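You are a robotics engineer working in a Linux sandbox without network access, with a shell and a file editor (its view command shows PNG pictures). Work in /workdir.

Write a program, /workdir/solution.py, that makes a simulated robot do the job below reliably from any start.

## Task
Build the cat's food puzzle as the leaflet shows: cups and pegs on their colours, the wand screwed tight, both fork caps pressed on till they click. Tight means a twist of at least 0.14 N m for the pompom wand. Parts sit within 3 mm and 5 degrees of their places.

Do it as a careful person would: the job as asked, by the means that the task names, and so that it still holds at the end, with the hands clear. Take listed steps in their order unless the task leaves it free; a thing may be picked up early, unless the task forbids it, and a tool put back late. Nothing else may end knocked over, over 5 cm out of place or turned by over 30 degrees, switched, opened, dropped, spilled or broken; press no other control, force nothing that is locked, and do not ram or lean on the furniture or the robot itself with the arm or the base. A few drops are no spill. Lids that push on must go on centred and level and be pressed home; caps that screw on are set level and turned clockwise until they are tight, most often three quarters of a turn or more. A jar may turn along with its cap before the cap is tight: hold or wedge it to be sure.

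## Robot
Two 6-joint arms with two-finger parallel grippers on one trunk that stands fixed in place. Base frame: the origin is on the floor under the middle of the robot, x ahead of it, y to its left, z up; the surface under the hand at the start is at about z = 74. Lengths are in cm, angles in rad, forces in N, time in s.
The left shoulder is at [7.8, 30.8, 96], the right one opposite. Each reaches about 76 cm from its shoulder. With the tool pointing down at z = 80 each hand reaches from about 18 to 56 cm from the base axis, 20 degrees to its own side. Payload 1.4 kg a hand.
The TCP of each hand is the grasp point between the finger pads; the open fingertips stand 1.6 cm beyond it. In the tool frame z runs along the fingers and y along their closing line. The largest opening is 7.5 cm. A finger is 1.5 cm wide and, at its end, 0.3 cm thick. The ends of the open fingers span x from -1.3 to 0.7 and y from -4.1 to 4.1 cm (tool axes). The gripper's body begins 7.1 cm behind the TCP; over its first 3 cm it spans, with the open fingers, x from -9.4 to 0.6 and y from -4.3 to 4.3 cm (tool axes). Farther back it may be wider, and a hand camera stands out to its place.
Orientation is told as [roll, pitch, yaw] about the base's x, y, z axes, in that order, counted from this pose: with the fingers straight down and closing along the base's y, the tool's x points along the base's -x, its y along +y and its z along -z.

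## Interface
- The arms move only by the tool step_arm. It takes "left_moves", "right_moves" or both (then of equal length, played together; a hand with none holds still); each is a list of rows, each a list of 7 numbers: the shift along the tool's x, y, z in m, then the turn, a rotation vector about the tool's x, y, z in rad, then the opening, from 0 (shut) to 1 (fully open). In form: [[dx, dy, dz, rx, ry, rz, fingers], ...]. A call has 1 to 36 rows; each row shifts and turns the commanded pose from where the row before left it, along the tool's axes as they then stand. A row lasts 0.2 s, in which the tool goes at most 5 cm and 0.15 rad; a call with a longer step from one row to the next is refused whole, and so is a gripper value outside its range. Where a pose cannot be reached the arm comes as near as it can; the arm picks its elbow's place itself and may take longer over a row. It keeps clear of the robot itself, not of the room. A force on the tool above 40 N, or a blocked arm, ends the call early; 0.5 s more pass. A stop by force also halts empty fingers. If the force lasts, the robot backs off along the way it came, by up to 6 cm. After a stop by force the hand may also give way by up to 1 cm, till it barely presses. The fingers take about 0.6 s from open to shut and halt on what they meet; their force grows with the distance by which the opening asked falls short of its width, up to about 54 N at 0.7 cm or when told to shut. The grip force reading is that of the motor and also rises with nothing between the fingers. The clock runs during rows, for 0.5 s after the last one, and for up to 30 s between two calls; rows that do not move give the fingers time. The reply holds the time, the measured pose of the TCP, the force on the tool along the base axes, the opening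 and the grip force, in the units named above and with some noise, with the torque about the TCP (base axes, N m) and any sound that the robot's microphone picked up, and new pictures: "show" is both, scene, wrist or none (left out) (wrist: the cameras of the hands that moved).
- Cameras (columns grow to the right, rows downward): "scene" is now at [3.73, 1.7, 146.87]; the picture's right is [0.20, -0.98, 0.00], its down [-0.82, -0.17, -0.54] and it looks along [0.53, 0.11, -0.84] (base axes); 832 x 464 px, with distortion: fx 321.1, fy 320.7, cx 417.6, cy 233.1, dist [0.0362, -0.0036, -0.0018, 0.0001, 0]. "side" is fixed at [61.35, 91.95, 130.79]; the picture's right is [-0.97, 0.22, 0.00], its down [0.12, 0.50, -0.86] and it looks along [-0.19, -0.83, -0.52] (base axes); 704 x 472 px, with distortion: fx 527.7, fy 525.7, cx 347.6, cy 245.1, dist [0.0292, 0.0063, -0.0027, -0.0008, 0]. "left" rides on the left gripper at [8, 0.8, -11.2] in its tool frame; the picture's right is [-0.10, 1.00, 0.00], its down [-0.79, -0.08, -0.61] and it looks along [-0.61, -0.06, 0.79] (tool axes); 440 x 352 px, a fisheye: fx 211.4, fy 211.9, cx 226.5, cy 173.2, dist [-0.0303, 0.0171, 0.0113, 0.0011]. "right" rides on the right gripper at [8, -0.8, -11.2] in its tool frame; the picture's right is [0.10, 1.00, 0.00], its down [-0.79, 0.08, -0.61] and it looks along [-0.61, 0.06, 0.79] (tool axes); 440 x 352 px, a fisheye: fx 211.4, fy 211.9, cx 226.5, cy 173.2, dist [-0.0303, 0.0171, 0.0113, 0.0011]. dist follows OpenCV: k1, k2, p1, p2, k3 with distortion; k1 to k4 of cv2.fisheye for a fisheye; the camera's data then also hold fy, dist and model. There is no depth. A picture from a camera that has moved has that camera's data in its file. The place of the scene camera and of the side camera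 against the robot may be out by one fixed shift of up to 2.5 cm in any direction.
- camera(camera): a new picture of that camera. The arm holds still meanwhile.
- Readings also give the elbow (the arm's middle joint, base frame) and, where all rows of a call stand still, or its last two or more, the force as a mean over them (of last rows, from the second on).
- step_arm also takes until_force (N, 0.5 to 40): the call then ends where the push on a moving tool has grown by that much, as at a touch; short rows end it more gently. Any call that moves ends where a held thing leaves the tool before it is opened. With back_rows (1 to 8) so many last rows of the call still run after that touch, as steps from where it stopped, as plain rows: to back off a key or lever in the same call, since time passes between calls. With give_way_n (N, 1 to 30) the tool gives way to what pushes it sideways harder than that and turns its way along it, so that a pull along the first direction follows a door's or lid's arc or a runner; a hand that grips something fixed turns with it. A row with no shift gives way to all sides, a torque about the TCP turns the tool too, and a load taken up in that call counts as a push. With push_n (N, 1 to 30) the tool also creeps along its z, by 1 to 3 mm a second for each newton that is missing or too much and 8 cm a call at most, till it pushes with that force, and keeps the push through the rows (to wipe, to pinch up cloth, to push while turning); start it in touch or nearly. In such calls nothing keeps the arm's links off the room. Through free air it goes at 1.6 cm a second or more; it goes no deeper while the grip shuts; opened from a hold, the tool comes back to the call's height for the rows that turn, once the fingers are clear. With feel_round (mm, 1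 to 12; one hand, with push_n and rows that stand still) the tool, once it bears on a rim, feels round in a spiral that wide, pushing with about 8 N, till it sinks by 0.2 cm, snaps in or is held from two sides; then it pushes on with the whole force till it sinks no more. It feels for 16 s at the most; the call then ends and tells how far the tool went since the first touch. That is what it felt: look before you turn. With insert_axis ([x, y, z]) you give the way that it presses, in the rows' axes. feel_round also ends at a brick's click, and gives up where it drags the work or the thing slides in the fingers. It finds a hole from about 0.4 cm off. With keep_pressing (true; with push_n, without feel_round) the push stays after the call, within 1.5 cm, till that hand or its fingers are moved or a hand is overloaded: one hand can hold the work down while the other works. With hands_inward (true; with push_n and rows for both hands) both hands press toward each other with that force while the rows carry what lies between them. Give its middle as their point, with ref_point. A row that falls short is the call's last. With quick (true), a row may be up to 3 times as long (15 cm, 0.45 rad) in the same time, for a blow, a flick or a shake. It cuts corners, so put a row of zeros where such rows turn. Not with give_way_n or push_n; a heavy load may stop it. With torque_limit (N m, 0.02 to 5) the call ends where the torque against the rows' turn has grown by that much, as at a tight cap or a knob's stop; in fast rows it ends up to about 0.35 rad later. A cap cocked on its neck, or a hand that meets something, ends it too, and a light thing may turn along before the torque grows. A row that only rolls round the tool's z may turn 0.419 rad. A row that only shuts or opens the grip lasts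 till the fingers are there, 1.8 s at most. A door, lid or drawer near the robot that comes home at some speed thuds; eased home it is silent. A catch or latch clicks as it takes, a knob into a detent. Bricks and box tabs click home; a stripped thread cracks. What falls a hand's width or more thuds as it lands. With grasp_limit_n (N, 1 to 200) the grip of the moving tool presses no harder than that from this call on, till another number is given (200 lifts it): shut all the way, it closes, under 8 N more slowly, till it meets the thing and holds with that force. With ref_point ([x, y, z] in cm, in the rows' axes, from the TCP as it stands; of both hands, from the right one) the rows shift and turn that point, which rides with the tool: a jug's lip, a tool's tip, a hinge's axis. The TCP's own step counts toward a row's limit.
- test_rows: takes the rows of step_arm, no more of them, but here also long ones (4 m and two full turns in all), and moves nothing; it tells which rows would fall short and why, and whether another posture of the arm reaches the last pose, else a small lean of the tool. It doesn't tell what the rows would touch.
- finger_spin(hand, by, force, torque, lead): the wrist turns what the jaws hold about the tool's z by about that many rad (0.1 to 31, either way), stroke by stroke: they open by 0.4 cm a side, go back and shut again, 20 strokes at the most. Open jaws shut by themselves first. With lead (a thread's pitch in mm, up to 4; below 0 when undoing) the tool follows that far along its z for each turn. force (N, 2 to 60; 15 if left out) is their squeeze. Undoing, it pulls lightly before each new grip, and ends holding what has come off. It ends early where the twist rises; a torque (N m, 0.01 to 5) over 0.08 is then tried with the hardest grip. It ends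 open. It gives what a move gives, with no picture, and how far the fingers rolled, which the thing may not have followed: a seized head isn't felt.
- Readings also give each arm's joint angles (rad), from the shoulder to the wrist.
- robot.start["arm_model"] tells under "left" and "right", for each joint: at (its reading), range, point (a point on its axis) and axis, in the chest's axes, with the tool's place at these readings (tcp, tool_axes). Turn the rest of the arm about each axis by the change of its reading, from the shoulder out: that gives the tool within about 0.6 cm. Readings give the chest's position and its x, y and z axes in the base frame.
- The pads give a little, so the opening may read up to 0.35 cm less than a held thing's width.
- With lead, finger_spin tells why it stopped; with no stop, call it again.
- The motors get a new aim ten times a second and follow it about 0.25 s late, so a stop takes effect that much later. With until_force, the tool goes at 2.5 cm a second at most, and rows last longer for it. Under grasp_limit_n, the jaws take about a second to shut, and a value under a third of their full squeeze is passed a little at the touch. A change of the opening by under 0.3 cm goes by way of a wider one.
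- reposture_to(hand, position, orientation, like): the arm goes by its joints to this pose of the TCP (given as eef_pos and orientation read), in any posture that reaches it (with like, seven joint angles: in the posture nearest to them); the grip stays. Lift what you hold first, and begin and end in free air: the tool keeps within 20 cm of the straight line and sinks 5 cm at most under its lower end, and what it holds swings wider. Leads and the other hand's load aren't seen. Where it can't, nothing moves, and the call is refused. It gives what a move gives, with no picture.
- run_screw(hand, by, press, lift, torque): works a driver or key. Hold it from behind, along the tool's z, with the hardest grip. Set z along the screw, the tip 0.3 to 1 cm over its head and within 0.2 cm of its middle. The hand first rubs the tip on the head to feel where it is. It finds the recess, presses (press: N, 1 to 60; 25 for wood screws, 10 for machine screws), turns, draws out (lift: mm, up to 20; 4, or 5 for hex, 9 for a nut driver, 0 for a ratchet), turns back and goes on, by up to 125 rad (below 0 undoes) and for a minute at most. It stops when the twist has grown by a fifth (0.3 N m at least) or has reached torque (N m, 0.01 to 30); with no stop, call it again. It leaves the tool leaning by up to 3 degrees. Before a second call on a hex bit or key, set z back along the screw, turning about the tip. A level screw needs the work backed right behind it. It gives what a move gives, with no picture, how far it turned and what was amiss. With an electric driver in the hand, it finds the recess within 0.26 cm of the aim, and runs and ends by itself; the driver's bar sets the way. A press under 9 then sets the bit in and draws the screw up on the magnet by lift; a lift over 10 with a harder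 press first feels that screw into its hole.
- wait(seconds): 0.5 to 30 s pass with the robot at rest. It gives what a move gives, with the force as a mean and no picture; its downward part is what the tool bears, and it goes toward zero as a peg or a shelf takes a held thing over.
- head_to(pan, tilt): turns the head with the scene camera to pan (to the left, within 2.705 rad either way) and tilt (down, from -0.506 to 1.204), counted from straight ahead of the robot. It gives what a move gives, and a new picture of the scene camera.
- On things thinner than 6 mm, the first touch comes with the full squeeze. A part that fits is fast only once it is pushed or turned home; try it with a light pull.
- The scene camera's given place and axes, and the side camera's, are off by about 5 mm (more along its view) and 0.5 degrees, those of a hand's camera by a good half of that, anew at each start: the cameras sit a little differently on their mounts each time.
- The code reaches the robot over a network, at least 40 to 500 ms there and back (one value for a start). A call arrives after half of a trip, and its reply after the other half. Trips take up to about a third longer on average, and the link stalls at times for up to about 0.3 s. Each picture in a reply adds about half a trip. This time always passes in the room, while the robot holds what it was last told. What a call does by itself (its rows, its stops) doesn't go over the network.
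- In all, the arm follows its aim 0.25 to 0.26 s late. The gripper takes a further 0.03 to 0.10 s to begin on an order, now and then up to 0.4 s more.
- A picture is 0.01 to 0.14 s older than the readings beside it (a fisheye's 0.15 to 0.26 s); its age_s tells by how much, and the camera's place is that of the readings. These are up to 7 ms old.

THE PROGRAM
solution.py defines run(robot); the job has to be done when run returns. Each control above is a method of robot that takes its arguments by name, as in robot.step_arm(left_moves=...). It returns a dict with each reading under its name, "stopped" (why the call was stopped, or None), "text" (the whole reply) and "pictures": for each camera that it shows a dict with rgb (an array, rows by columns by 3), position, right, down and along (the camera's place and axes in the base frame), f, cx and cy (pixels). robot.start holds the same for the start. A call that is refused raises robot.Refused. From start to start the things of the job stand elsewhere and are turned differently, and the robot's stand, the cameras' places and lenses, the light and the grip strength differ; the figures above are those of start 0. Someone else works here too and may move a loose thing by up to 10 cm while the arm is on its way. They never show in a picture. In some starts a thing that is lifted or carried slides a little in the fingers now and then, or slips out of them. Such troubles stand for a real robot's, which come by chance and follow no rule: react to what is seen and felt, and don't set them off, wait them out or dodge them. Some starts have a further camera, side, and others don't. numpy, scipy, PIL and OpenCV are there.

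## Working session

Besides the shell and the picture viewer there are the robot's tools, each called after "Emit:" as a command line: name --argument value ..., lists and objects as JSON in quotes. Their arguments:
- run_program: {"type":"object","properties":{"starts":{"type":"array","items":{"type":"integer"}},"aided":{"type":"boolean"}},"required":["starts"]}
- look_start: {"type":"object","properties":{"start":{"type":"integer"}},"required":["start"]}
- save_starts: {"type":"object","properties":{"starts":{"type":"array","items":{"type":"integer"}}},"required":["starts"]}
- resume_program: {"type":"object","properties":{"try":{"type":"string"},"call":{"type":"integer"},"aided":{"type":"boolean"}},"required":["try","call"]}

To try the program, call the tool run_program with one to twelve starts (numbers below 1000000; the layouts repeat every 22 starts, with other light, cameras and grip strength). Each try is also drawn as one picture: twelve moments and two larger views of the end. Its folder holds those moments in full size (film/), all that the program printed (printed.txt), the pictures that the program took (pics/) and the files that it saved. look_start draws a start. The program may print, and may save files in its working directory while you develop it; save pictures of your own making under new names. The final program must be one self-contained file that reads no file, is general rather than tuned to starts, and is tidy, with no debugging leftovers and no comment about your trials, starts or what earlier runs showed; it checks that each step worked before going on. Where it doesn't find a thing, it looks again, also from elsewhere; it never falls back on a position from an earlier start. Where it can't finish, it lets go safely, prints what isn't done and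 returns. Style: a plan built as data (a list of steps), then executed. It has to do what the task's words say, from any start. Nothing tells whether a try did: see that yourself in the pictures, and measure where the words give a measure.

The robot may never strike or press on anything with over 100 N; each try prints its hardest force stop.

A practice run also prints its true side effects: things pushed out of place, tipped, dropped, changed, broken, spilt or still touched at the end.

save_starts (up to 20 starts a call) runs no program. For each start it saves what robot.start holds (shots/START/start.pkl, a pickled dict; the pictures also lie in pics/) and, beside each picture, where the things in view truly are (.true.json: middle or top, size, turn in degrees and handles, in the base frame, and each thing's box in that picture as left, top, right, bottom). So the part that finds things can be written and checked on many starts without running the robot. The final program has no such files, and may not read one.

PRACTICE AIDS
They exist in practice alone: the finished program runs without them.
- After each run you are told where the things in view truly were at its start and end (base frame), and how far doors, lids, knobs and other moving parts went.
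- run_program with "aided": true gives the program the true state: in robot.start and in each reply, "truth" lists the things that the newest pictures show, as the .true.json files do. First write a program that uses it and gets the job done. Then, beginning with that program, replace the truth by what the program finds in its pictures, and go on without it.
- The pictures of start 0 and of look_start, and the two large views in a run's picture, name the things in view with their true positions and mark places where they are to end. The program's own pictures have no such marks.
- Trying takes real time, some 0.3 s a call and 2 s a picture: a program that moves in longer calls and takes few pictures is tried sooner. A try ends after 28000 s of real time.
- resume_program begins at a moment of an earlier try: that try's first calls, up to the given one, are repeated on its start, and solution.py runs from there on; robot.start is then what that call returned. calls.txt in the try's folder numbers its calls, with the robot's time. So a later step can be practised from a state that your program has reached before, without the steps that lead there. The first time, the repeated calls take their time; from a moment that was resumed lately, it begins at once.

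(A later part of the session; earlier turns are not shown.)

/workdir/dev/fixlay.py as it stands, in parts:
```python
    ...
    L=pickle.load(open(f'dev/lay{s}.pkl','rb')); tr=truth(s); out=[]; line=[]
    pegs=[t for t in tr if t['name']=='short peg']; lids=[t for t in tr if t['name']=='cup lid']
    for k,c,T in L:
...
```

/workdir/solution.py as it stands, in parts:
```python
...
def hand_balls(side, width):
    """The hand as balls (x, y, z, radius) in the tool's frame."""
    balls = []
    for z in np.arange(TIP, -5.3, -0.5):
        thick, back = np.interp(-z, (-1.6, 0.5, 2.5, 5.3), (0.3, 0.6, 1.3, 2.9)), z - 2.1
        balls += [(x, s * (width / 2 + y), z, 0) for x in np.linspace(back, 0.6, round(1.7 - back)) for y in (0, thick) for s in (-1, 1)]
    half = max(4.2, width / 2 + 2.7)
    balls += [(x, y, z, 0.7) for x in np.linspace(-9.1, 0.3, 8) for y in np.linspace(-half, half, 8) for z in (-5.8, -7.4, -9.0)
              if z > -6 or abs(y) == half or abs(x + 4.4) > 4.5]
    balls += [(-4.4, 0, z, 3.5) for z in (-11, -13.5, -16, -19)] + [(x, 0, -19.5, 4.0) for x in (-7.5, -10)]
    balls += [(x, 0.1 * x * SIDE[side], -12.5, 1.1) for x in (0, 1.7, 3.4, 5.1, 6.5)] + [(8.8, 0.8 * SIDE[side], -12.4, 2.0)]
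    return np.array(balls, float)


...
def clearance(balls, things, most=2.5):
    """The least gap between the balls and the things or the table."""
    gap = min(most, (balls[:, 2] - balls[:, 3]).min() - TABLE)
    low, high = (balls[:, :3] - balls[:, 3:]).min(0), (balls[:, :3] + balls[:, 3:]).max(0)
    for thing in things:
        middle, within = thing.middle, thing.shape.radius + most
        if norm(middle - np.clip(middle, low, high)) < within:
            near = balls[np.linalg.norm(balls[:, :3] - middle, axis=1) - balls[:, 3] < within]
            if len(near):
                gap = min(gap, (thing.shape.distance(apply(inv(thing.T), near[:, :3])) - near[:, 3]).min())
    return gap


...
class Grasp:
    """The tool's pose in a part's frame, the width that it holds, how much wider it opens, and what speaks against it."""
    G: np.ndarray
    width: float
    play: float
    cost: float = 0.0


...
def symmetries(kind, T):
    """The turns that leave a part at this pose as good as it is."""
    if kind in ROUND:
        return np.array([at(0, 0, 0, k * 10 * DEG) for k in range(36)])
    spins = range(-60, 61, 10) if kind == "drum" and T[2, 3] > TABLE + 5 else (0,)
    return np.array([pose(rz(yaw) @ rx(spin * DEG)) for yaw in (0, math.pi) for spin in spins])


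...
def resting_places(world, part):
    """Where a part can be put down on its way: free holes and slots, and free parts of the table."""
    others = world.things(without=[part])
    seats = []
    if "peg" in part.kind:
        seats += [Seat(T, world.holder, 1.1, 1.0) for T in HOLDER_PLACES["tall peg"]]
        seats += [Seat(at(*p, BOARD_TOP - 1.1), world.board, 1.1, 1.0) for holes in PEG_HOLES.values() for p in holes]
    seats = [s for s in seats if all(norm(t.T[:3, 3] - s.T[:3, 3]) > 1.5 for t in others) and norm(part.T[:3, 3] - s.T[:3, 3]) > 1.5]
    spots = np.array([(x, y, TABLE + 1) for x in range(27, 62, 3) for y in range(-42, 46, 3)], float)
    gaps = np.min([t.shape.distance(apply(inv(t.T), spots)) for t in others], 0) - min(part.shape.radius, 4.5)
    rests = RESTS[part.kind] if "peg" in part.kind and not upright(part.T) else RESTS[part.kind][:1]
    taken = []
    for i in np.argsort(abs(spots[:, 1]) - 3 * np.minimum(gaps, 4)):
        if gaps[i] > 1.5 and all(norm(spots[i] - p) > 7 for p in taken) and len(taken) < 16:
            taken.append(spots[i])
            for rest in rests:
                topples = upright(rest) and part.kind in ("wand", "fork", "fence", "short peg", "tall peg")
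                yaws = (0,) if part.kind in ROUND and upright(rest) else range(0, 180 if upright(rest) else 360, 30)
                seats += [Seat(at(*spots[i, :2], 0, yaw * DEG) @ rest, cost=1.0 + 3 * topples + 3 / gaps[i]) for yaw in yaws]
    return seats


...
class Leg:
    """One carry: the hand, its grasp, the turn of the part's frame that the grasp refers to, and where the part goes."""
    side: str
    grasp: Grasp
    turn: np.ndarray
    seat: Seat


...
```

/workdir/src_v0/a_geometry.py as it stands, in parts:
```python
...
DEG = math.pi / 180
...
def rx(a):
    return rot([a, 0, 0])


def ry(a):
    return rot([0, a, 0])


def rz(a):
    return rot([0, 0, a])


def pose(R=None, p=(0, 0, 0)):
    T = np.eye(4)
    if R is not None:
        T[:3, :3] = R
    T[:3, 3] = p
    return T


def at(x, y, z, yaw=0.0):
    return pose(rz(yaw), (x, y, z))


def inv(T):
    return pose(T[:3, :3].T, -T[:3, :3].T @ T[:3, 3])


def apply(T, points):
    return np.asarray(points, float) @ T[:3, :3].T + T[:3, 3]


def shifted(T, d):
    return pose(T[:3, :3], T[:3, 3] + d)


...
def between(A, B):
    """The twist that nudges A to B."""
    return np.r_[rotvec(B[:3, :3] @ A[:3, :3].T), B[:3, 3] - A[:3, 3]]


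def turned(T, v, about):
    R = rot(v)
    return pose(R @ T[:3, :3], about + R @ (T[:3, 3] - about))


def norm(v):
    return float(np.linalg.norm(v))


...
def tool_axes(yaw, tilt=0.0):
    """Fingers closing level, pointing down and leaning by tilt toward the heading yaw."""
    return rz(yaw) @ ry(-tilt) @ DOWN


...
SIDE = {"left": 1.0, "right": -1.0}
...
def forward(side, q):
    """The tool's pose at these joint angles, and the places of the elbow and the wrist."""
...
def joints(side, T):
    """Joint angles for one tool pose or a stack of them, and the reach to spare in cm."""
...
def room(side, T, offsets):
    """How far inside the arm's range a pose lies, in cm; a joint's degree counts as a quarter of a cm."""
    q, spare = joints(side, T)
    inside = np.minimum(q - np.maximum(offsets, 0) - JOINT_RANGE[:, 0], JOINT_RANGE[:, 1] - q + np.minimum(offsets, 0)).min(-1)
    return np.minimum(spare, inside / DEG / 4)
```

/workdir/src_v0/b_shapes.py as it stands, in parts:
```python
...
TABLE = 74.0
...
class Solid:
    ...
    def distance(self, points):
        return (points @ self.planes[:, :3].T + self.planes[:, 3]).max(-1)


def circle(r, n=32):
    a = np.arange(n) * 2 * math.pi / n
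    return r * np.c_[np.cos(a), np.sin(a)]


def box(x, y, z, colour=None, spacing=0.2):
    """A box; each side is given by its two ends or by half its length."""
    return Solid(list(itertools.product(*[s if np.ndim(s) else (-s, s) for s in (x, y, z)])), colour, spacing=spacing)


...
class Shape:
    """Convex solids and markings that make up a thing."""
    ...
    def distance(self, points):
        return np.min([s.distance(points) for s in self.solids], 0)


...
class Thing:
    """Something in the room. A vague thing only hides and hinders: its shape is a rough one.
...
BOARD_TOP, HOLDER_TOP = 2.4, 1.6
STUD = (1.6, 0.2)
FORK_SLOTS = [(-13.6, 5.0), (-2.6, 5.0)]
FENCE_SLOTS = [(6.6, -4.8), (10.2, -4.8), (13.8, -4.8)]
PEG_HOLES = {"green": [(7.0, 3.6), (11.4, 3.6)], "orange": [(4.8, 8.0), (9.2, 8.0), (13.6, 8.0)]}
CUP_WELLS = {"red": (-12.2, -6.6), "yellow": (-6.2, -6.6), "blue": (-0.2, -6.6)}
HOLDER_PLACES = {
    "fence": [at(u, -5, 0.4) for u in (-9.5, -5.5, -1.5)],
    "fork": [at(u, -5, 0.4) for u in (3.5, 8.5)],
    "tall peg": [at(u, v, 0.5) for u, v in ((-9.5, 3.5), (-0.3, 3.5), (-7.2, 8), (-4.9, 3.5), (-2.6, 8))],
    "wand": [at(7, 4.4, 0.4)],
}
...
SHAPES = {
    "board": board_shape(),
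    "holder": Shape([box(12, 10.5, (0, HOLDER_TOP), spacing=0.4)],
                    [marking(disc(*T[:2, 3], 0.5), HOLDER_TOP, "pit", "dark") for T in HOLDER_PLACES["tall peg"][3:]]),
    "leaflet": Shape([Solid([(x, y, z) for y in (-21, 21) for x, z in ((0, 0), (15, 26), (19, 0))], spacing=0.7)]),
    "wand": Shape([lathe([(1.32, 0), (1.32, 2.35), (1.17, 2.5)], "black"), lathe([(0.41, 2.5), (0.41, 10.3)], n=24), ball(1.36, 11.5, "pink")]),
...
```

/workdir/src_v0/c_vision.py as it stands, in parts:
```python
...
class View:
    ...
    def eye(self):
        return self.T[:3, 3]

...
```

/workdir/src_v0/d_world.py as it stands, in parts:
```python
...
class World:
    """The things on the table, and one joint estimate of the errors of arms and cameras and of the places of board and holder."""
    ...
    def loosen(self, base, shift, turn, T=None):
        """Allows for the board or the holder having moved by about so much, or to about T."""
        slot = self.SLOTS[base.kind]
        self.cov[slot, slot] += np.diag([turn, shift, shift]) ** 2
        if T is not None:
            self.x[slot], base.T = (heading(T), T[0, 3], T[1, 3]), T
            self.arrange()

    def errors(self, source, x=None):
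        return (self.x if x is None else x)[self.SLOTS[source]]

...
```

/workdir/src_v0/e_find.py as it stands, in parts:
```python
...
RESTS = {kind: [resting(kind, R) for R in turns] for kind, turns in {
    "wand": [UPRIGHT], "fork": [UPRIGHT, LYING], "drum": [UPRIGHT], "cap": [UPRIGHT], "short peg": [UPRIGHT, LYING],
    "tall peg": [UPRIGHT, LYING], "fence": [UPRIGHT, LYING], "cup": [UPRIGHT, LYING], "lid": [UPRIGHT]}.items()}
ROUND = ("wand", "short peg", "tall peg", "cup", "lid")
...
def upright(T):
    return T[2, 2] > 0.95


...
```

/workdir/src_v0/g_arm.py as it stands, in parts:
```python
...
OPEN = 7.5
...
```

```bash
cd /workdir && cat > src/f_plan.py <<'EOF'
# ----------------------------------------------------------------------------- grasps and routes

PLINTH = Thing("plinth", Shape([box((-20, 16.5), 44, (TABLE, 85.6), spacing=9)]), "robot", np.eye(4), True)
TIP = 1.6
SLENDER = ("wand", "fork", "fence", "short peg", "tall peg")


@functools.cache
def hand_balls(side, width):
    """The hand as balls (x, y, z, radius) in the tool's frame."""
    balls = []
    for z in np.arange(TIP, -5.3, -0.5):
        thick, back = np.interp(-z, (-1.6, 0.5, 2.5, 5.3), (0.3, 0.6, 1.3, 2.9)), z - 2.1
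        balls += [(x, s * (width / 2 + y), z, 0) for x in np.linspace(back, 0.6, round(1.7 - back)) for y in (0, thick) for s in (-1, 1)]
    half = max(4.2, width / 2 + 2.7)
    balls += [(x, y, z, 0.7) for x in np.linspace(-9.1, 0.3, 8) for y in np.linspace(-half, half, 8) for z in (-5.8, -7.4, -9.0)
              if z > -6 or abs(y) == half or abs(x + 4.4) > 4.5]
    balls += [(-4.4, 0, z, 3.5) for z in (-11, -13.5, -16, -19)] + [(x, 0, -19.5, 4.0) for x in (-7.5, -10)]
    balls += [(x, 0.1 * x * SIDE[side], -12.5, 1.1) for x in (0, 1.7, 3.4, 5.1, 6.5)]
    camera = pose(ry(-0.66), (8.8, 0.8 * SIDE[side], -12.2))
    balls += [(*apply(camera, corner), 0.75) for corner in itertools.product((-0.7, 0.7), repeat=3)]
    return np.array(balls, float)


def placed(balls, T):
    return np.c_[apply(T, balls[:, :3]), balls[:, 3]]


def arm_balls(side, T):
    _, elbow, wrist = forward(side, joints(side, T)[0])
    return np.array([(*(wrist + (elbow - wrist) * t), 4.5) for t in (0, 0.15, 0.3, 0.5)])


def clearance(balls, things, most=2.5):
    """The least gap between the balls and the things or the table."""
    gap = min(most, (balls[:, 2] - balls[:, 3]).min() - TABLE)
    low, high = (balls[:, :3] - balls[:, 3:]).min(0), (balls[:, :3] + balls[:, 3:]).max(0)
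    for thing in things:
        middle, within = thing.middle, thing.shape.radius + most
        if norm(middle - np.clip(middle, low, high)) < within:
            near = balls[np.linalg.norm(balls[:, :3] - middle, axis=1) - balls[:, 3] < within]
            if len(near):
                gap = min(gap, (thing.shape.distance(apply(inv(thing.T), near[:, :3])) - near[:, 3]).min())
    return gap


@dataclass(eq=False)
class Grasp:
    """The tool's pose in a part's frame, the width that it holds, how much wider it opens, and what speaks against it."""
    G: np.ndarray
    width: float
    play: float
    cost: float = 0.0


def grasps_for(kind):
    def fan(yaw, point, width, play, cost=0.0, tilts=(-30, -15, 0, 10, 20, 30, 37, 44, 50, 55, 60), back=0.5, spin=0):
        """Grasps round one closing line. The point lies between the pads, by back nearer to their ends than the TCP."""
        return [Grasp(pose(rx(spin * DEG) @ tool_axes(yaw * DEG, t * DEG), point) @ at(0, 0, -back), width, play, cost) for t in tilts]

    def at_tips(point, width, play, tilts=(44, 50, 54, 57, 60, 63)):
        return fan(0, point, width, play, 1.2, tilts, 1.1)

    def when_lying(z, width, tilts=(45, 52, 60, 70, 80, 90, 105, 120)):
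        """The fingertips end just short of the table."""
        outs = [(s * t, s * (TIP * math.sin(t * DEG) + 0.6 * abs(math.cos(t * DEG)) - 0.6)) for t in tilts for s in (-1, 1)]
        return [g for t, out in outs for g in fan(0, (-out, 0, z), width, 1.2, 0.5, (t,), 0)]

    if kind == "wand":
        return fan(0, (0, 0, 11.5), 2.7, 1.8, tilts=(0, 10, 20, 30, 37, 44, 50, 55, 60), back=0.1)
    if kind == "fork":
        return fan(90, (0, 0, 4.7), 1.0, 1.6, 0.2) + fan(0, (0, 0, 5.4), 3.6, 1.4) + fan(0, (0, 0, 6.6), 3.6, 1.2, 0.6)
    if kind == "fence":
        return [g for y in (0, -2.2, 2.2) for g in fan(90, (0, y, 2.9), 0.6, 1.4, 0.3 * abs(y))]
    if kind == "cup":
        return fan(0, (0, 0, 2.7), 4.1, 1.2)
    if kind == "lid":
        return fan(0, (0, 0, 2.5), 1.45, 1.6) + at_tips((0, 0, 2.7), 1.45, 1.6)
    if kind == "cap":
        return fan(0, (0, 0, 1.6), 4.2, 1.2) + [g for y in (0, -1.0) for g in fan(90, (0, y, 1.4), 1.6, 1.2, 0.3 + 0.3 * abs(y))]
    if kind == "drum":
        tilts = (-15, 0, 15, 30, 40, 48, 55)
        level = [g for x in (0, -2.6) for g in fan(0, (x, 0, 0), 4.9, 1.6, 0.3 * abs(x), tilts)]
        return level + [g for x in (0, -2.6) for spin in (-37, -30, 30, 37)
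                        for g in fan(0, (x, 0, 0), 4.5, 1.2, 0.3 * abs(x) + 0.1 * abs(spin) - 2.5, tilts, 1.3, spin)]
    z = 3.3 if kind == "short peg" else 5.2
    return fan(0, (0, 0, z), 1.6, 1.4, back=0.2) + at_tips((0, 0, z + 0.5), 1.6, 1.6) + when_lying(z, 1.6)


GRASPS = {kind: grasps_for(kind) for kind in RESTS}


@dataclass(eq=False)
class Seat:
    """A place for a part: its pose on the carrier (none: in the room) and how far it sinks on its way in.

    via holds the shifts and turns, in the seat's own frame, that the part goes through besides."""
    local: np.ndarray
    carrier: Thing = None
    depth: float = 0.0
    cost: float = 0.0
    via: tuple = ()

    @property
    def T(self):
        return self.local if self.carrier is None else self.carrier.T @ self.local


def symmetries(kind, T):
    """The turns that leave a part at this pose as good as it is."""
    if kind in ROUND:
        return np.array([at(0, 0, 0, k * 10 * DEG) for k in range(36)])
    spins = range(-70, 71, 7) if kind == "drum" and T[2, 3] > TABLE + 6 else (0,)
    return np.array([pose(rz(yaw) @ rx(spin * DEG)) for yaw in (0, math.pi) for spin in spins])


class Choice:
    """The ways in which one hand can hold a part at one seat with given grasps. Obstacles are looked at only on demand."""

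    def __init__(self, world, side, kind, seat, grasps, things):
        self.side, self.kind, self.grasps, self.things = side, kind, grasps, things + [PLINTH]
        self.offsets = world.errors(side)[:6]
        self.variants = seat.T @ symmetries(kind, seat.T)
        self.tools = self.variants[None] @ np.array([g.G for g in grasps])[:, None]
        self.via = [seat.T @ M @ inv(seat.T) for M in seat.via]
        self.strain = self.strains(np.eye(4))
        self.hindrance = np.full(self.strain.shape, np.nan)

    def strains(self, move):
        """How awkward each way is for the arm if the seat is first moved like this."""
        tools = move @ self.tools
        spare = np.min([room(self.side, move @ M @ self.tools, self.offsets) for M in [np.eye(4), at(0, 0, 4.5)] + self.via], 0)
        lean, slant = np.arccos(np.clip(-tools[..., 2, 2], -1, 1)), abs(tools[..., 2, 1])
        askew = joints(self.side, tools)[0][..., 4:] - (math.pi / 2, 0)
        strain = 4 * np.exp(-np.maximum(spare, 0) / 1.2) + 0.6 * lean**2 + 0.1 * np.sum(askew**2, -1) + slant
        return np.where((spare > 0.2) & (slant < (0.9 if self.kind == "drum" else 0.2)), strain, np.inf)

    def bounds(self):
        return (self.strain + np.nan_to_num(self.hindrance, posinf=np.inf)).min(1)

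    def best(self, extra=0.0, strain=None):
        """The least cost, given an extra cost for each grasp, with the indices of its grasp and its variant."""
        strain = (self.strain if strain is None else strain) + np.reshape(extra, (-1, 1))
        while True:
            costs = strain + np.nan_to_num(self.hindrance, posinf=np.inf)
            g, s = np.unravel_index(costs.argmin(), costs.shape)
            if np.isinf(costs[g, s]) or not np.isnan(self.hindrance[g, s]):
                return costs[g, s], g, s
            grasp, tool = self.grasps[g], self.tools[g, s]
            hand = placed(hand_balls(self.side, round(grasp.width + grasp.play, 1)), tool)
            shut = placed(hand_balls(self.side, round(grasp.width, 1)), tool)
            if np.isfinite(self.strain[g, s]):
                hand = np.vstack([hand, arm_balls(self.side, tool)])
            swept = [hand + (0, 0, h, 0) for h in (0, 1.5, 3.5, 6)] + [placed(shut, M) for M in self.via]
            gap = clearance(np.vstack(swept), self.things, 1.2)
            self.hindrance[g, s] = 3 * math.exp(-gap / 0.3) if gap > 0.08 else np.inf

    def variant(self, g):
        return self.variants[self.best(np.where(np.arange(len(self.grasps)) == g, 0, np.inf))[2]]


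def resting_places(world, part, on_board=True):
    """Where a part can be put down on its way: free holes and slots, and free parts of the table."""
    others = world.things(without=[part])
    seats = [Seat(T, world.holder, HOLDER_TOP - T[2, 3], 1.0) for T in HOLDER_PLACES.get(part.kind.replace("short", "tall"), ())]
    if "peg" in part.kind and on_board:
        seats += [Seat(at(*p, BOARD_TOP - 1.1), world.board, 1.1, 1.0) for holes in PEG_HOLES.values() for p in holes]
    if part.kind == "fork" and on_board:
        seats += [Seat(at(*p, BOARD_TOP - 1.2), world.board, 1.2, 1.0) for p in FORK_SLOTS]
    seats = [s for s in seats if all(norm(t.T[:3, 3] - s.T[:3, 3]) > 1.5 for t in world.parts if t.T is not None)]
    spots = np.array([(x, y, TABLE + 1) for x in range(27, 62, 3) for y in range(-42, 52, 3)], float)
    gaps = np.min([t.shape.distance(apply(inv(t.T), spots)) for t in others], 0) - min(part.shape.radius, 5.5)
    rests = RESTS[part.kind] if "peg" in part.kind and not upright(part.T) else RESTS[part.kind][:1]
    taken = []
    for i in np.argsort(abs(spots[:, 1]) - 5 * np.minimum(gaps, 4)):
        if gaps[i] > 1.5 and all(norm(spots[i] - p) > 8 for p in taken) and len(taken) < 16:
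            taken.append(spots[i])
            for rest in rests:
                topples = upright(rest) and part.kind in SLENDER
                yaws = (0,) if part.kind in ROUND and upright(rest) else range(0, 180 if upright(rest) else 360, 30)
                seats += [Seat(at(*spots[i, :2], 0, yaw * DEG) @ rest, cost=1.0 + 3 * topples + 3 / gaps[i]) for yaw in yaws]
    return seats


@dataclass
class Leg:
    """One carry: the hand, its grasp, the turn of the part's frame that the grasp refers to, and where the part goes."""
    side: str
    grasp: Grasp
    turn: np.ndarray
    seat: Seat


def route(world, part, goal, shunned=(), carries=(1, 2, 3), on_board=True):
    """The cheapest way to bring a part to its seat in so many carries: its cost and its legs."""
    grasps, things = GRASPS[part.kind], world.things(without=[part])
    seats, choices = [Seat(part.T), goal], []
    penalty = np.array([[g.cost + 2 * shunned.count((side, g)) for g in grasps] for side in SIDE]).ravel()
    best = (np.inf, [])
    for count in carries:
        if best[0] < 3.0 * count - 1:
            break
        if count > 1 and len(seats) == 2:
            seats += resting_places(world, part, on_board)
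        choices += [[Choice(world, side, part.kind, seat, grasps, things) for side in SIDE] for seat in seats[len(choices):]]
        table = np.array([np.concatenate([c.bounds() for c in pair]) for pair in choices])
        stay = np.array([np.inf, np.inf] + [seat.cost for seat in seats[2:]])
        while True:
            first, last = (table + table[0] + penalty).min(1) + stay, (table + table[1] + penalty).min(1) + stay
            if count == 1:
                stops = []
            elif count == 2:
                stops = [np.argmin(first + last - np.where(np.isinf(stay), 0, stay))]
            else:
                a, b = np.argsort(first)[:30], np.argsort(last)[:30]
                middle = (table[a, None] + table[b] + penalty).min(2)
                i, j = np.unravel_index((first[a, None] + last[b] + middle).argmin(), middle.shape)
                stops = [a[i], b[j]]
            path, total, legs, before = [0, *stops, 1], stay[stops].sum(), [], table.copy()
            for start, end in zip(path, path[1:]):
                costs = before[start] + before[end] + penalty
                total += costs.min()
                hand, g = divmod(costs.argmin(), len(grasps))
                for node in (end, start):
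                    variant = choices[node][hand].variant(g)
                    table[node, costs.argmin()] = choices[node][hand].bounds()[g]
                legs.append(Leg(list(SIDE)[hand], grasps[g], inv(seats[start].T) @ variant, seats[end]))
            if total >= best[0]:
                break
            if np.array_equal(table, before):
                best = (total, legs)
                break
    return best


# ----------------------------------------------------------------------------- where the board should lie

BOARD_GYRATION = 10.5
PINCHES = [Seat(at(u, -9.6, BOARD_TOP + 0.15, math.pi)) for u, _ in CUP_WELLS.values()]
PINCH_GRASPS = [Grasp(pose(tool_axes(0, t * DEG)) @ at(0, 0, -0.5), 1.8, 1.8) for t in (0, 10, 20, 30)]


def dragged(T, point, shift, steps=8):
    """The poses that a sliding board goes through when one of its points is pulled straight by shift."""
    way = [T]
    for _ in range(steps):
        lever, d = way[-1][:3, :3] @ point * (1, 1, 0), np.r_[shift / steps, 0]
        turn = np.cross(lever, d) / (BOARD_GYRATION**2 + lever @ lever)
        way.append(shifted(turned(way[-1], turn, apply(way[-1], point)), d))
    return way


def sweeps_clear(world, way):
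    """Whether the board can slide through these poses without meeting anything."""
    board = world.board
    others = [t for t in world.things(without=[board]) + [PLINTH] if t.carrier is not board]
    corners = np.concatenate([apply(t.T, s.points[::3]) for t in others for s in t.shape.solids])
    corners = corners[corners[:, 2] < TABLE + BOARD_TOP] * (1, 1, 0) + (0, 0, TABLE - 1)
    gaps = [np.max(abs(apply(inv(T), corners)[:, :2]) - (16, 10.5), 1) for T in way]
    edges = np.concatenate([apply(T, board.shape.corners) for T in way])
    return edges[:, 0].min() > 20 and np.all(np.array(gaps) > np.minimum(gaps[0] - 0.15, np.linspace(0.8, 1.8, len(way))[:, None]))


def best_drag(world, jobs):
    """How to drag the board so that the jobs, each a part's kind with its alternative seats, get easier.

    Returns the hand, the tool's pose in the board's frame and the board's way, or nothing if it had best stay."""
    board, things, rows = world.board, [world.board], []
    for kind, seats in jobs:
        grasps = GRASPS[kind]
        fetch = np.min([[Choice(world, side, kind, Seat(p.T), grasps, []).bounds() for side in SIDE] for p in world.parts if p.kind == kind], 0)
        extra = np.minimum(fetch - fetch.min(), 2 + 2 * (kind in SLENDER)) if np.isfinite(fetch.min()) else np.zeros(fetch.shape)
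        rows.append([(Choice(world, side, kind, seat, grasps, things), e + [g.cost for g in grasps]) for side, e in zip(SIDE, extra) for seat in seats])
        things = things + [Thing(kind, SHAPES[kind], "wood", seats[0].T)]

    def burden(T):
        move = T @ inv(board.T)
        return sum(min(15, *(choice.best(extra, choice.strains(move))[0] for choice, extra in row)) ** 1.3 for row in rows)

    options = [(burden(board.T) - 2.5, None)]
    for pinch in PINCHES:
        for length, direction in itertools.product((3, 5, 7.5, 10, 13), circle(1, 12)):
            way = dragged(board.T, pinch.local[:3, 3], length * direction)
            if sweeps_clear(world, way):
                moved = between(board.T, way[-1])
                options.append((burden(way[-1]) + 0.3 * norm(moved[3:]) + 0.05 * abs(moved[2]) / DEG, (pinch, way)))
    for _, drag in sorted(options, key=lambda entry: entry[0]):
        if drag is None:
            break
        pinch, way = drag
        via = [inv(board.T @ pinch.local) @ T @ pinch.local for T in way[2::2]]
        seat, near = Seat(pinch.local, board, via=via), world.things(without=[board])
        choices = [Choice(world, side, "board", seat, PINCH_GRASPS, near) for side in SIDE]
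        (cost, g, s), choice = min(((c.best(), c) for c in choices), key=lambda entry: entry[0][0])
        if cost < 3.5:
            return choice.side, inv(board.T) @ choice.tools[g, s], way


EOF
cat > dev/t3.py <<'EOF'
exec(open('/workdir/dev/base2.py').read())
def load(s):
    W=World()
    for k,c,T in pickle.load(open(f'dev/true{s}.pkl','rb')):
        if k in('board','holder'): W.loosen(getattr(W,k),0,0,T)
        elif k=='leaflet': W.leaflet.T=T
        else: W.parts.append(Thing(k,SHAPES[k],c,T))
    return W
B=BOARD_TOP
def hook(su,sv,out,h):
    R=ry(su*12*DEG)@rx(-sv*6*DEG); return pose(R,np.array([su*(.5+out),sv*(1.8+out),.55+h])-R@(su*.56,sv*1.87,0))
def jobs(W):
    S=lambda L,**k:Seat(L,W.board,1.2,**k)
    J=[('wand',[S(at(*STUD,B),via=[at(0,0,0,a*DEG) for a in(-25,25)])])]+[('fork',[S(at(*p,B-1.2))]) for p in FORK_SLOTS[::-1]]+[('drum',[S(at(-8.1,5,B-1.2+5.95))])]
    J+=[('cap',[S(at(*p,B-1.2+6.85),via=[hook(su,sv,.4,.2),hook(su,sv,-.2,-.35)]) for sv in(-1,1)]) for p,su in zip(FORK_SLOTS,(-1,1))]
    J+=[(k,[S(at(*p,B-1.1))]) for k,c in(('short peg','green'),('tall peg','orange')) for p in PEG_HOLES[c]]+[('fence',[S(at(*p,B-1.2))]) for p in FENCE_SLOTS]
    J+=[('cup',[S(at(*p,B-1.2))]) for c,p in CUP_WELLS.items()]+[('lid',[S(at(*p,B-1.2+2.3))]) for p in CUP_WELLS.values()]
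    return J
if __name__=='__main__':
  for s in map(int,sys.argv[1:]):
    W=load(s); done=[]; out=[]; t0=time.time(); J=jobs(W); B0=W.board.T
    for k in range(3):
        d=best_drag(W,[j for j in J if j[0] in('wand','fork','drum','cap','fence')])
        if d is None: break
        W.loosen(W.board,0,0,d[2][-1]); m=between(B0,W.board.T); out.append('DRAG %s(%.0f,%.0f,%.0f)'%(d[0][0],m[3],m[4],m[2]/DEG))
    out.append('%.0fs'%(time.time()-t0))
    for i,(k,seats) in enumerate(J):
        cands=[p for p in W.parts if p.kind==k and p not in done and (k!='cup' or p.colour==list(CUP_WELLS)[i-14])]
        p=min(cands,key=lambda p:norm(p.T[:3,3]-seats[0].T[:3,3])); cost,legs=min((route(W,p,seat,[]) for seat in seats),key=lambda e:e[0])
        tl=lambda l:'%s%d'%(l.side[0],round(math.degrees(math.acos(-l.grasp.G[2,2]))))
        if cost>3.5 or len(legs)>1: out.append('%s%d:%s'%(k[:2],i,'NONE' if not legs else '+'.join(tl(l)+('' if l.seat in seats else 'T' if l.seat.carrier is None else l.seat.carrier.kind[0].upper()) for l in legs)+'(%.0f)'%cost))
        p.T=seats[0].T; done.append(p)
    print(s,' '.join(out),'%.0fs'%(time.time()-t0),flush=True)
EOF
(timeout 550 python3 dev/t3.py 0 1 2 3 4 5 6 7 8 9 10 > /tmp/a.txt 2>&1 & timeout 550 python3 dev/t3.py 11 12 13 14 15 16 17 18 19 20 21 > /tmp/b.txt 2>&1; wait); cat /tmp/a.txt /tmp/b.txt
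```

```text
0 DRAG l(-13,-0,-2) DRAG l(-18,-0,-3) DRAG l(-18,-2,5) 16s ca5:l55(5) fe11:l50T+l15(8) 30s
1 DRAG l(-4,1,6) 15s fo1:r60B+l44(5) dr3:l33(4) ca5:l55(5) 29s
2 DRAG l(-3,1,4) 8s fo2:r0H+l37(5) ca4:l30T+l0(8) ca5:l50T+l15(9) li19:l57(6) 25s
3 DRAG l(-5,-0,-1) 7s fo1:r10T+l15(6) fo2:r10T+l10(5) ca5:l15(4) sh6:r105T+r60(9) 36s
4 DRAG r(-5,-2,-16) 15s ca4:l30(4) ca5:l50T+l55(10) sh6:NONE 40s
5 DRAG l(-4,-1,6) 10s dr3:l33(5) ca5:l30(5) 23s
6 4s fo2:r10H+l55(4) ca4:l55(5) ca5:l30T+l0(7) 17s
7 DRAG l(-6,-0,31) 11s fo1:r55B+l44(4) ca5:l50T+l55(11) 28s
8 DRAG l(-2,-2,-3) 8s dr3:l33(5) ca4:l30T+r55(9) ca5:l37T+r0(8) 26s
9 8s ca4:l15T+r55(10) ca5:NONE sh6:r105T+r60(8) 39s
10 DRAG l(-0,-2,12) 11s fo1:r10T+l44(6) fo2:r0T+l20(5) dr3:NONE ca5:l55(5) 24s
11 DRAG l(-3,-0,18) 10s fo1:r60B+l50(6) dr3:l33(4) ca5:l0T+l55(8) sh6:r45T+r52(13) 40s
12 DRAG l(-4,-1,7) DRAG l(-6,-0,13) 14s fo1:l60(4) fo2:r0T+l20(5) ca4:l50T+l0(10) ca5:l55(5) 30s
13 10s ca4:l0T+r10(6) ca5:NONE 24s
14 8s ca5:l50T+l55(12) 24s
15 DRAG l(-2,-2,-2) 17s dr3:l30(4) ca4:l0T+r55(8) ca5:l50T+r0(9) 35s
16 DRAG r(-8,-3,-15) 15s ca4:l50T+l0(8) ca5:NONE sh6:r55(4) sh7:r60(4) 36s
17 DRAG l(-4,-3,3) 14s ca4:l55(6) ca5:l44T+l0(7) sh7:NONE 33s
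18 4s ca4:l55(5) ca5:NONE sh7:r54(4) fe11:r0T+l30(8) fe12:l60(4) fe13:r0H+l55(5) cu14:l0T+r37(3) cu16:NONE li19:l50(5) 20s
19 6s dr3:l55T+l15(6) ca5:l55(5) sh6:r50B+l50(4) 28s
20 DRAG l(-3,-0,11) 7s fo2:r10H+l55(4) ca4:l37(4) 20s
21 DRAG l(-4,1,6) 8s fo1:r60B+l44(5) dr3:l33(6) ca5:l55(5) 21s
```

```bash
cd /workdir && ls runs/023_start9 runs/023_start9/film | head -40; ls shots/0/pics; python3 - <<'EOF'
from PIL import Image
im=Image.open('/workdir/start0/pics/000_side.png'); print(im.size)
EOF
```

```text
runs/023_start9:
calls.txt
capped.pkl
film
film.png
hooked0.pkl
o_0.jpg
o_0a.jpg
o_0b.jpg
o_0c.jpg
o_p.jpg
o_q.jpg
o_re.jpg
o_v-40.jpg
o_v-70.jpg
pics
printed.txt
say.txt
solution.py

runs/023_start9/film:
00_582s.png
01_582s.png
02_582s.png
03_613s.png
04_613s.png
05_613s.png
06_613s.png
07_613s.png
08_613s.png
09_630s.png
10_630s.png
11_630s.png
000_left.json
000_left.png
000_left.true.json
000_right.json
000_right.png
000_right.true.json
000_scene.json
000_scene.png
000_scene.true.json
000_side.json
000_side.png
000_side.true.json
(704, 472)
```

View /workdir/start0/pics/000_side.png

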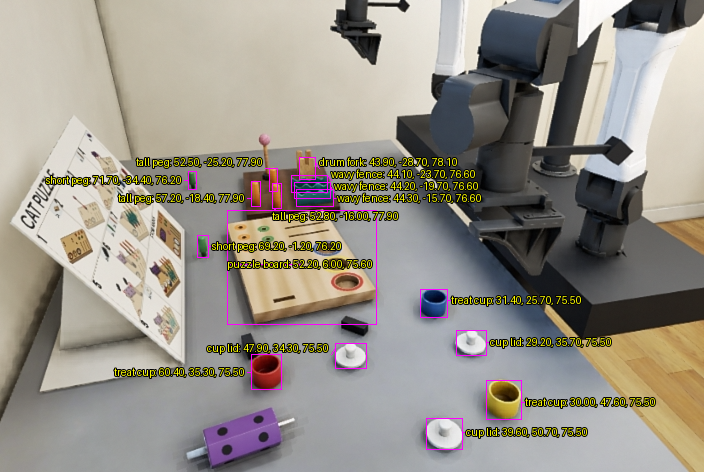

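```bash
cd /workdir && python3 - <<'EOF'
s=open('src/f_plan.py').read()
a=s.index('    balls = []\n    for z in np.arange(TIP'); b=s.index('    balls += [(-4.4, 0, z, 3.5)')
s=s[:a]+'''    balls = []
    for z in np.arange(TIP - 0.1, -5.3, -0.5):
        thick = np.interp(-z, (-1.6, 0.5, 2.5, 4.4, 5.3), (0.3, 0.6, 1.3, 2.1, 2.9))
        back = np.interp(-z, (-1.6, 0.5, 2.5, 4.4, 5.3), (-0.6, -2.2, -3.8, -6.2, -7.4))
        r = min(0.3, thick / 4)
        balls += [(x, s * (width / 2 + y), z, r) for x in np.linspace(back + r, 0.65 - r, round(1.8 - 1.3 * back))
                  for y in (r, thick - r) for s in (-1, 1)]
    for z, half in ((-5.8, max(4.3, width / 2 + 3)), (-6.7, max(4.3, width / 2 + 3)), (-7.8, 4.3), (-9.4, 4.3)):
        balls += [(x, y, z, 0.5) for x in np.linspace(-8.9, 0.15, 11) for y in np.linspace(0.5 - half, half - 0.5, 10)
                  if z > -6 or abs(y) > half - 0.6 or abs(x + 4.4) > 4.4]
'''+s[b:]
s=s.replace('''            hand = placed(hand_balls(self.side, round(grasp.width + grasp.play, 1)), tool)
''','''            hand = placed(hand_balls(self.side, round(grasp.width + min(grasp.play, self.play), 1)), tool)
''')
s=s.replace('''        self.offsets = world.errors(side)[:6]
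''','''        self.offsets, self.play = world.errors(side)[:6], LET_GO if seat.depth else OPEN
''')
s=s.replace("TIP = 1.6\n","TIP, OPEN, LET_GO = 1.6, 7.5, 0.9\n")
open('src/f_plan.py','w').write(s)
s=open('dev/t3.py').read()
s=s.replace("        p.T=seats[0].T;","""        if k=='cap' and legs:
            l=legs[-1]; c=Choice(W,l.side,k,l.seat,[l.grasp],W.things(without=[p])); _,g,v=c.best(); out.append('[s%.1f g%.2f f%+d]'%(c.strain[g,v],-.3*math.log(c.hindrance[g,v]/3),round(-(inv(W.board.T)@c.tools[g,v])[0,0])))
        p.T=seats[0].T;""")
open('dev/t3.py','w').write(s)
EOF
(timeout 550 python3 dev/t3.py 0 1 2 3 4 5 6 7 8 9 10 > /tmp/a.txt 2>&1 & timeout 550 python3 dev/t3.py 11 12 13 14 15 16 17 18 19 20 21 > /tmp/b.txt 2>&1; wait); cat /tmp/a.txt /tmp/b.txt
```

```text
0 DRAG l(-13,-0,-2) DRAG l(-18,-0,-3) DRAG l(-18,-2,5) 17s [s0.1 g0.12 f+1] ca5:l30(4) [s0.2 g0.09 f+1] fe11:l50T+l15(8) 31s
1 DRAG l(-4,1,6) 14s fo1:r60B+l44(5) [s0.7 g0.24 f+1] ca5:l50(4) [s0.7 g0.08 f+1] 28s
2 DRAG l(-3,1,4) 7s fo2:r0H+l37(5) ca4:l20T+l0(8) [s2.3 g0.12 f-1] ca5:l50T+l15(9) [s1.5 g0.19 f-1] li19:l57(6) 24s
3 DRAG l(-5,-0,-1) 7s fo1:r0T+l37(6) fo2:r10T+l10(5) [s0.5 g0.12 f-1] ca5:l15(4) [s1.4 g0.19 f-1] sh6:r45(5) 20s
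4 DRAG r(-5,-2,-16) 16s [s0.2 g0.09 f+1] ca5:l20(6) [s0.1 g0.14 f+1] sh6:NONE 39s
5 DRAG l(-4,-1,6) 10s dr3:l41(4) [s0.6 g0.20 f-1] ca5:l50(5) [s0.8 g0.08 f+1] 24s
6 5s fo2:r10H+l55(4) ca4:l50(4) [s0.5 g0.08 f-1] ca5:l30T+l0(6) [s0.3 g0.12 f-1] 18s
7 DRAG l(-6,-0,31) 11s fo1:r55B+l44(4) [s0.6 g0.24 f+1] ca5:l50T+l50(10) [s0.5 g0.08 f+1] 28s
8 3s dr3:l33(5) ca4:l30T+r50(8) [s0.5 g0.08 f-1] ca5:l0T+r10(7) [s0.4 g0.08 f-1] 19s
9 DRAG l(-6,-2,10) 16s ca4:l50(5) [s0.6 g0.08 f-1] ca5:l10(6) [s1.3 g0.08 f-1] sh6:r90T+r60(8) 49s
10 DRAG l(-0,-2,12) 11s fo1:r10T+l37(6) fo2:r0T+l20(5) dr3:l41(8) [s0.7 g0.24 f+1] ca5:l50(4) [s0.6 g0.08 f+1] 22s
11 DRAG l(-3,-0,18) 10s fo1:r60B+l50(6) dr3:l33(4) [s0.6 g0.19 f+1] ca5:l0T+l50(7) [s1.0 g0.08 f+1] sh6:r45T+r44(11) 39s
12 DRAG l(-4,-1,7) DRAG l(-6,-0,13) 14s fo1:l60(4) fo2:r0T+l20(5) ca4:l50T+l0(10) [s0.6 g0.12 f-1] ca5:l50(4) [s0.7 g0.08 f+1] 28s
13 10s ca4:l0T+r10(6) [s0.2 g0.20 f-1] ca5:NONE 25s
14 9s [s0.0 g0.12 f+1] ca5:l50T+l20(10) [s0.1 g0.14 f+1] 24s
15 9s dr3:l33(4) ca4:l0T+r50(7) [s0.6 g0.08 f-1] ca5:l30T+r10(8) [s1.2 g0.08 f-1] 26s
16 DRAG r(-4,-4,-17) 14s ca4:l50(4) [s0.6 g0.24 f+1] ca5:NONE 30s
17 8s ca4:l50(5) [s0.5 g0.08 f-1] ca5:l37T+l10(7) [s0.2 g0.08 f-1] sh7:NONE 26s
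18 4s ca4:l50(4) [s0.7 g0.08 f-1] ca5:NONE fe11:r0T+l30(7) fe12:l60(4) fe13:r0H+l55(5) cu14:l0T+r37(3) cu16:r55(4) 17s
19 6s dr3:l55T+l15(6) [s0.1 g0.12 f+1] [s0.1 g0.14 f+1] 21s
20 DRAG l(-3,-0,11) 7s fo2:r10H+l55(4) ca4:l37(4) [s0.7 g0.13 f+1] [s0.9 g0.19 f-1] 19s
21 DRAG l(-4,1,6) 7s fo1:r60B+l44(5) dr3:l41(6) [s0.7 g0.24 f+1] ca5:l50(4) [s0.7 g0.08 f+1] 19s
```

```bash
cd /workdir && cat > dev/t4.py <<'EOF'
exec(open('/workdir/dev/t3.py').read().split("if __name__")[0])
W=load(0); J=jobs(W); things=[W.board]+[Thing(k,SHAPES[k],'wood',s[0].T) for k,s in J[:4]]
for i in (4,5):
  for f in (0,1):
    for z,back in((1.6,.5),(1.9,.5)):
      for t in (-30,-15,0,10,20,30,37,44,50,55,60):
        row=[]
        for seat in J[i][1]:
            tool=seat.T@at(0,0,0,f*math.pi)@pose(tool_axes(0,t*DEG),(0,0,z))@at(0,0,-back)
            hand=placed(hand_balls('left',5.1),tool); shut=placed(hand_balls('left',4.2),tool)
            sw=[np.vstack([hand+(0,0,h,0) for h in(0,1.5,3.5,6)])]+[placed(shut,seat.T@M@inv(seat.T)) for M in seat.via]
            row.append(' '.join('%s:%s'%(th.kind[:2],'/'.join('%.1f'%clearance(b,[th],1.2) for b in sw)) for th in things[1:] if min(clearance(b,[th],1.2) for b in sw)<.6))
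        if z==1.6 or t in (0,50): print(i,'f%+d'%(1-2*f),z,t,' | '.join(row))
EOF
python3 dev/t4.py
```

```text
4 f+1 1.6 -30 fo:0.7/0.7/0.1 dr:0.9/1.1/0.5 | fo:0.7/0.7/0.1 dr:0.9/1.1/0.5
4 f+1 1.6 -15 fo:0.7/0.7/0.2 | fo:0.7/0.7/0.2
4 f+1 1.6 0 fo:0.7/0.7/0.1 dr:0.8/1.2/0.5 | fo:0.7/0.7/0.1 dr:0.8/1.2/0.5
4 f+1 1.6 10 fo:0.7/0.7/0.1 dr:0.9/1.1/0.5 | fo:0.7/0.7/0.1 dr:0.9/1.1/0.5
4 f+1 1.6 20 fo:0.7/0.7/0.1 | fo:0.7/0.7/0.1
4 f+1 1.6 30 fo:0.7/0.7/0.1 | fo:0.7/0.7/0.1
4 f+1 1.6 37 fo:0.7/0.7/0.1 dr:0.9/1.2/0.6 | fo:0.7/0.7/0.1 dr:0.9/1.2/0.6
4 f+1 1.6 44 fo:0.7/0.7/0.2 | fo:0.7/0.7/0.2
4 f+1 1.6 50 fo:0.7/0.8/0.2 | fo:0.7/0.8/0.2
4 f+1 1.6 55 fo:0.7/0.8/0.3 dr:0.8/1.2/0.6 | fo:0.7/0.8/0.3 dr:0.8/1.2/0.6
4 f+1 1.6 60 fo:0.7/0.9/0.3 dr:0.8/1.2/0.5 | fo:0.7/0.9/0.3 dr:0.8/1.2/0.5
4 f+1 1.9 0 fo:0.7/1.2/0.4 | fo:0.7/1.2/0.4
4 f+1 1.9 50 fo:0.7/1.2/0.5 | fo:0.7/1.2/0.5
4 f-1 1.6 -30 fo:0.7/0.7/0.1 | fo:0.7/0.7/0.1
4 f-1 1.6 -15 fo:0.7/0.7/0.1 dr:0.9/1.0/0.6 | fo:0.7/0.7/0.1 dr:0.9/1.0/0.6
4 f-1 1.6 0 fo:0.7/0.7/0.1 dr:0.8/1.2/0.5 | fo:0.7/0.7/0.1 dr:0.8/1.2/0.5
4 f-1 1.6 10 fo:0.7/0.7/0.2 | fo:0.7/0.7/0.2
4 f-1 1.6 20 fo:0.7/0.7/0.1 | fo:0.7/0.7/0.1
4 f-1 1.6 30 fo:0.7/0.7/0.1 | fo:0.7/0.7/0.1
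4 f-1 1.6 37 fo:0.7/0.7/0.1 | fo:0.7/0.7/0.1
4 f-1 1.6 44 fo:0.7/0.7/0.1 | fo:0.7/0.7/0.1
4 f-1 1.6 50 fo:0.7/0.7/0.1 | fo:0.7/0.7/0.1
4 f-1 1.6 55 fo:0.7/0.7/0.1 | fo:0.7/0.7/0.1
4 f-1 1.6 60 fo:0.7/0.7/0.1 | fo:0.7/0.7/0.1
4 f-1 1.9 0 fo:0.7/1.2/0.4 | fo:0.7/1.2/0.4
4 f-1 1.9 50 fo:0.7/1.2/0.4 | fo:0.7/1.2/0.4
5 f+1 1.6 -30 wa:-1.2/-1.4/-1.3 fo:0.7/0.7/0.1 | wa:-1.2/0.2/-0.7 fo:0.7/0.7/0.1
5 f+1 1.6 -15 wa:-1.2/-1.3/-1.4 fo:0.7/0.7/0.1 dr:0.9/1.0/0.6 | wa:-1.2/0.4/-0.5 fo:0.7/0.7/0.1 dr:0.9/1.0/0.6
5 f+1 1.6 0 wa:-0.9/-1.3/-1.2 fo:0.7/0.7/0.1 dr:0.8/1.2/0.5 | wa:-0.9/0.6/-0.1 fo:0.7/0.7/0.1 dr:0.8/1.2/0.5
5 f+1 1.6 10 wa:-0.6/-1.2/-0.9 fo:0.7/0.7/0.2 | wa:-0.6/0.8/0.1 fo:0.7/0.7/0.2
5 f+1 1.6 20 wa:0.1/-0.9/-0.7 fo:0.7/0.7/0.1 | wa:0.1/1.1/0.4 fo:0.7/0.7/0.1
5 f+1 1.6 30 wa:1.1/-0.3/-0.0 fo:0.7/0.7/0.1 | fo:0.7/0.7/0.1
5 f+1 1.6 37 wa:1.2/0.3/0.6 fo:0.7/0.7/0.1 | fo:0.7/0.7/0.1
5 f+1 1.6 44 fo:0.7/0.7/0.1 | fo:0.7/0.7/0.1
5 f+1 1.6 50 fo:0.7/0.7/0.1 | fo:0.7/0.7/0.1
5 f+1 1.6 55 fo:0.7/0.7/0.1 | fo:0.7/0.7/0.1
5 f+1 1.6 60 fo:0.7/0.7/0.1 | fo:0.7/0.7/0.1
5 f+1 1.9 0 wa:-0.8/-1.2/-1.1 fo:0.7/1.2/0.4 | wa:-0.8/0.7/-0.0 fo:0.7/1.2/0.4
5 f+1 1.9 50 fo:0.7/1.2/0.4 | fo:0.7/1.2/0.4
5 f-1 1.6 -30 fo:0.7/0.7/0.1 dr:0.9/1.1/0.5 | fo:0.7/0.7/0.1 dr:0.9/1.1/0.5
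5 f-1 1.6 -15 fo:0.7/0.7/0.2 | fo:0.7/0.7/0.2
5 f-1 1.6 0 fo:0.7/0.7/0.1 dr:0.8/1.2/0.5 | fo:0.7/0.7/0.1 dr:0.8/1.2/0.5
5 f-1 1.6 10 wa:1.2/-0.0/0.3 fo:0.7/0.7/0.1 dr:0.9/1.1/0.5 | fo:0.7/0.7/0.1 dr:0.9/1.1/0.5
5 f-1 1.6 20 wa:0.5/-0.9/-0.6 fo:0.7/0.7/0.1 | wa:0.5/0.6/-0.0 fo:0.7/0.7/0.1
5 f-1 1.6 30 wa:-0.4/-1.4/-1.4 fo:0.7/0.7/0.1 | wa:-0.4/0.2/-0.7 fo:0.7/0.7/0.1
5 f-1 1.6 37 wa:-1.0/-1.4/-1.3 fo:0.7/0.7/0.1 dr:0.9/1.2/0.6 | wa:-1.0/0.1/-0.8 fo:0.7/0.7/0.1 dr:0.9/1.2/0.6
5 f-1 1.6 44 wa:-1.4/-1.5/-1.3 fo:0.7/0.7/0.2 | wa:-1.4/0.1/-0.8 fo:0.7/0.7/0.2
5 f-1 1.6 50 wa:-1.4/-1.3/-1.4 fo:0.7/0.8/0.2 | wa:-1.4/0.2/-0.8 fo:0.7/0.8/0.2
5 f-1 1.6 55 wa:-1.2/-1.3/-1.4 fo:0.7/0.8/0.3 dr:0.8/1.2/0.6 | wa:-1.2/0.3/-0.7 fo:0.7/0.8/0.3 dr:0.8/1.2/0.6
5 f-1 1.6 60 wa:-1.3/-1.4/-1.2 fo:0.7/0.9/0.3 dr:0.8/1.2/0.5 | wa:-1.3/0.3/-0.6 fo:0.7/0.9/0.3 dr:0.8/1.2/0.5
5 f-1 1.9 0 fo:0.7/1.2/0.4 | fo:0.7/1.2/0.4
5 f-1 1.9 50 wa:-1.3/-1.3/-1.4 fo:0.7/1.2/0.5 | wa:-1.3/0.3/-0.6 fo:0.7/1.2/0.5
```

```bash
cd /workdir && sed -i 's/return fan(0, (0, 0, 1.6), 4.2, 1.2)/return fan(0, (0, 0, 1.7), 4.2, 1.2)/' src/f_plan.py && sed -i 's/hook(su,sv,-.2,-.35)/hook(su,sv,.15,-.25)/' dev/t3.py
(timeout 550 python3 dev/t3.py 0 1 2 3 4 5 6 7 8 9 10 > /tmp/a.txt 2>&1 & timeout 550 python3 dev/t3.py 11 12 13 14 15 16 17 18 19 20 21 > /tmp/b.txt 2>&1; wait); cat /tmp/a.txt /tmp/b.txt
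```

```text
0 DRAG l(-13,-0,-2) DRAG l(-18,-0,-3) DRAG l(-18,-2,5) 15s [s0.1 g0.45 f+1] [s0.2 g0.44 f+1] fe11:l50T+l15(8) 28s
1 DRAG l(-4,1,6) 15s fo1:r60B+l44(5) [s0.4 g0.44 f+1] [s0.6 g0.44 f+1] 27s
2 DRAG l(-3,1,4) 7s fo2:r0H+l37(5) ca4:l20(5) [s3.1 g0.44 f+1] ca5:l50T+l30(8) [s1.1 g0.43 f-1] li19:l57(6) 22s
3 DRAG l(-5,-0,-1) 7s fo1:r0T+l37(6) fo2:r10T+l10(5) [s0.5 g0.45 f-1] [s0.6 g0.44 f+1] sh6:r45(5) 19s
4 DRAG r(-5,-2,-16) 14s [s0.2 g0.44 f+1] ca5:l30(5) [s0.2 g0.44 f+1] sh6:NONE 30s
5 DRAG l(-4,-1,6) 10s dr3:l41(4) [s0.5 g0.45 f-1] [s0.8 g0.44 f+1] 21s
6 4s fo2:r10H+l55(4) [s0.4 g0.44 f-1] ca5:l20(4) [s0.1 g0.19 f-1] 14s
7 DRAG l(-6,-0,31) 11s fo1:r55B+l44(4) [s0.2 g0.44 f+1] ca5:l50T+l44(8) [s0.5 g0.44 f+1] 29s
8 3s dr3:l33(5) ca4:l30T+r50(6) [s0.5 g0.44 f-1] ca5:l0T+r10(5) [s0.4 g0.44 f-1] 19s
9 DRAG l(-6,-2,10) 16s [s0.6 g0.44 f-1] [s0.2 g0.19 f-1] sh6:r90T+r60(8) 46s
10 DRAG l(-0,-2,12) 11s fo1:r10T+l37(6) fo2:r0T+l20(5) dr3:l41(8) [s0.4 g0.44 f+1] [s0.6 g0.44 f+1] 22s
11 DRAG l(-3,-0,18) 9s fo1:r60B+l50(6) dr3:l33(4) [s0.5 g0.44 f+1] ca5:l0T+l50(5) [s0.9 g0.44 f+1] sh6:r45T+r44(11) 35s
12 DRAG l(-4,-1,7) DRAG l(-6,-0,13) 13s fo1:l60(4) fo2:r0T+l20(5) ca4:l50T+l0(8) [s0.6 g0.45 f-1] [s0.7 g0.44 f+1] 28s
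13 10s ca4:l44(4) [s0.8 g0.44 f-1] ca5:NONE 21s
14 8s [s0.0 g0.45 f+1] ca5:l50T+l30(8) [s0.2 g0.44 f+1] 21s
15 9s dr3:l33(4) ca4:l0T+r50(5) [s0.6 g0.44 f-1] ca5:l30T+r10(6) [s1.2 g0.44 f-1] 24s
16 DRAG r(-8,-3,-15) 12s ca4:l50T+l0(6) [s0.0 g0.45 f+1] ca5:NONE 30s
17 7s [s0.4 g0.44 f-1] ca5:l37T+l10(5) [s0.2 g0.44 f-1] sh7:NONE 23s
18 4s [s0.7 g0.44 f-1] ca5:NONE fe11:r0T+l30(7) fe12:l60(4) fe13:r0H+l55(5) cu14:l0T+r37(3) cu16:r55(4) 15s
19 5s dr3:l55T+l15(6) [s0.1 g0.45 f+1] [s0.2 g0.44 f+1] 18s
20 DRAG l(-3,-0,11) 7s fo2:r10H+l55(4) [s0.7 g0.44 f+1] [s0.9 g0.44 f-1] 18s
21 DRAG l(-4,1,6) 8s fo1:r60B+l44(5) dr3:l41(6) [s0.7 g0.44 f-1] [s0.7 g0.44 f+1] 19s
```

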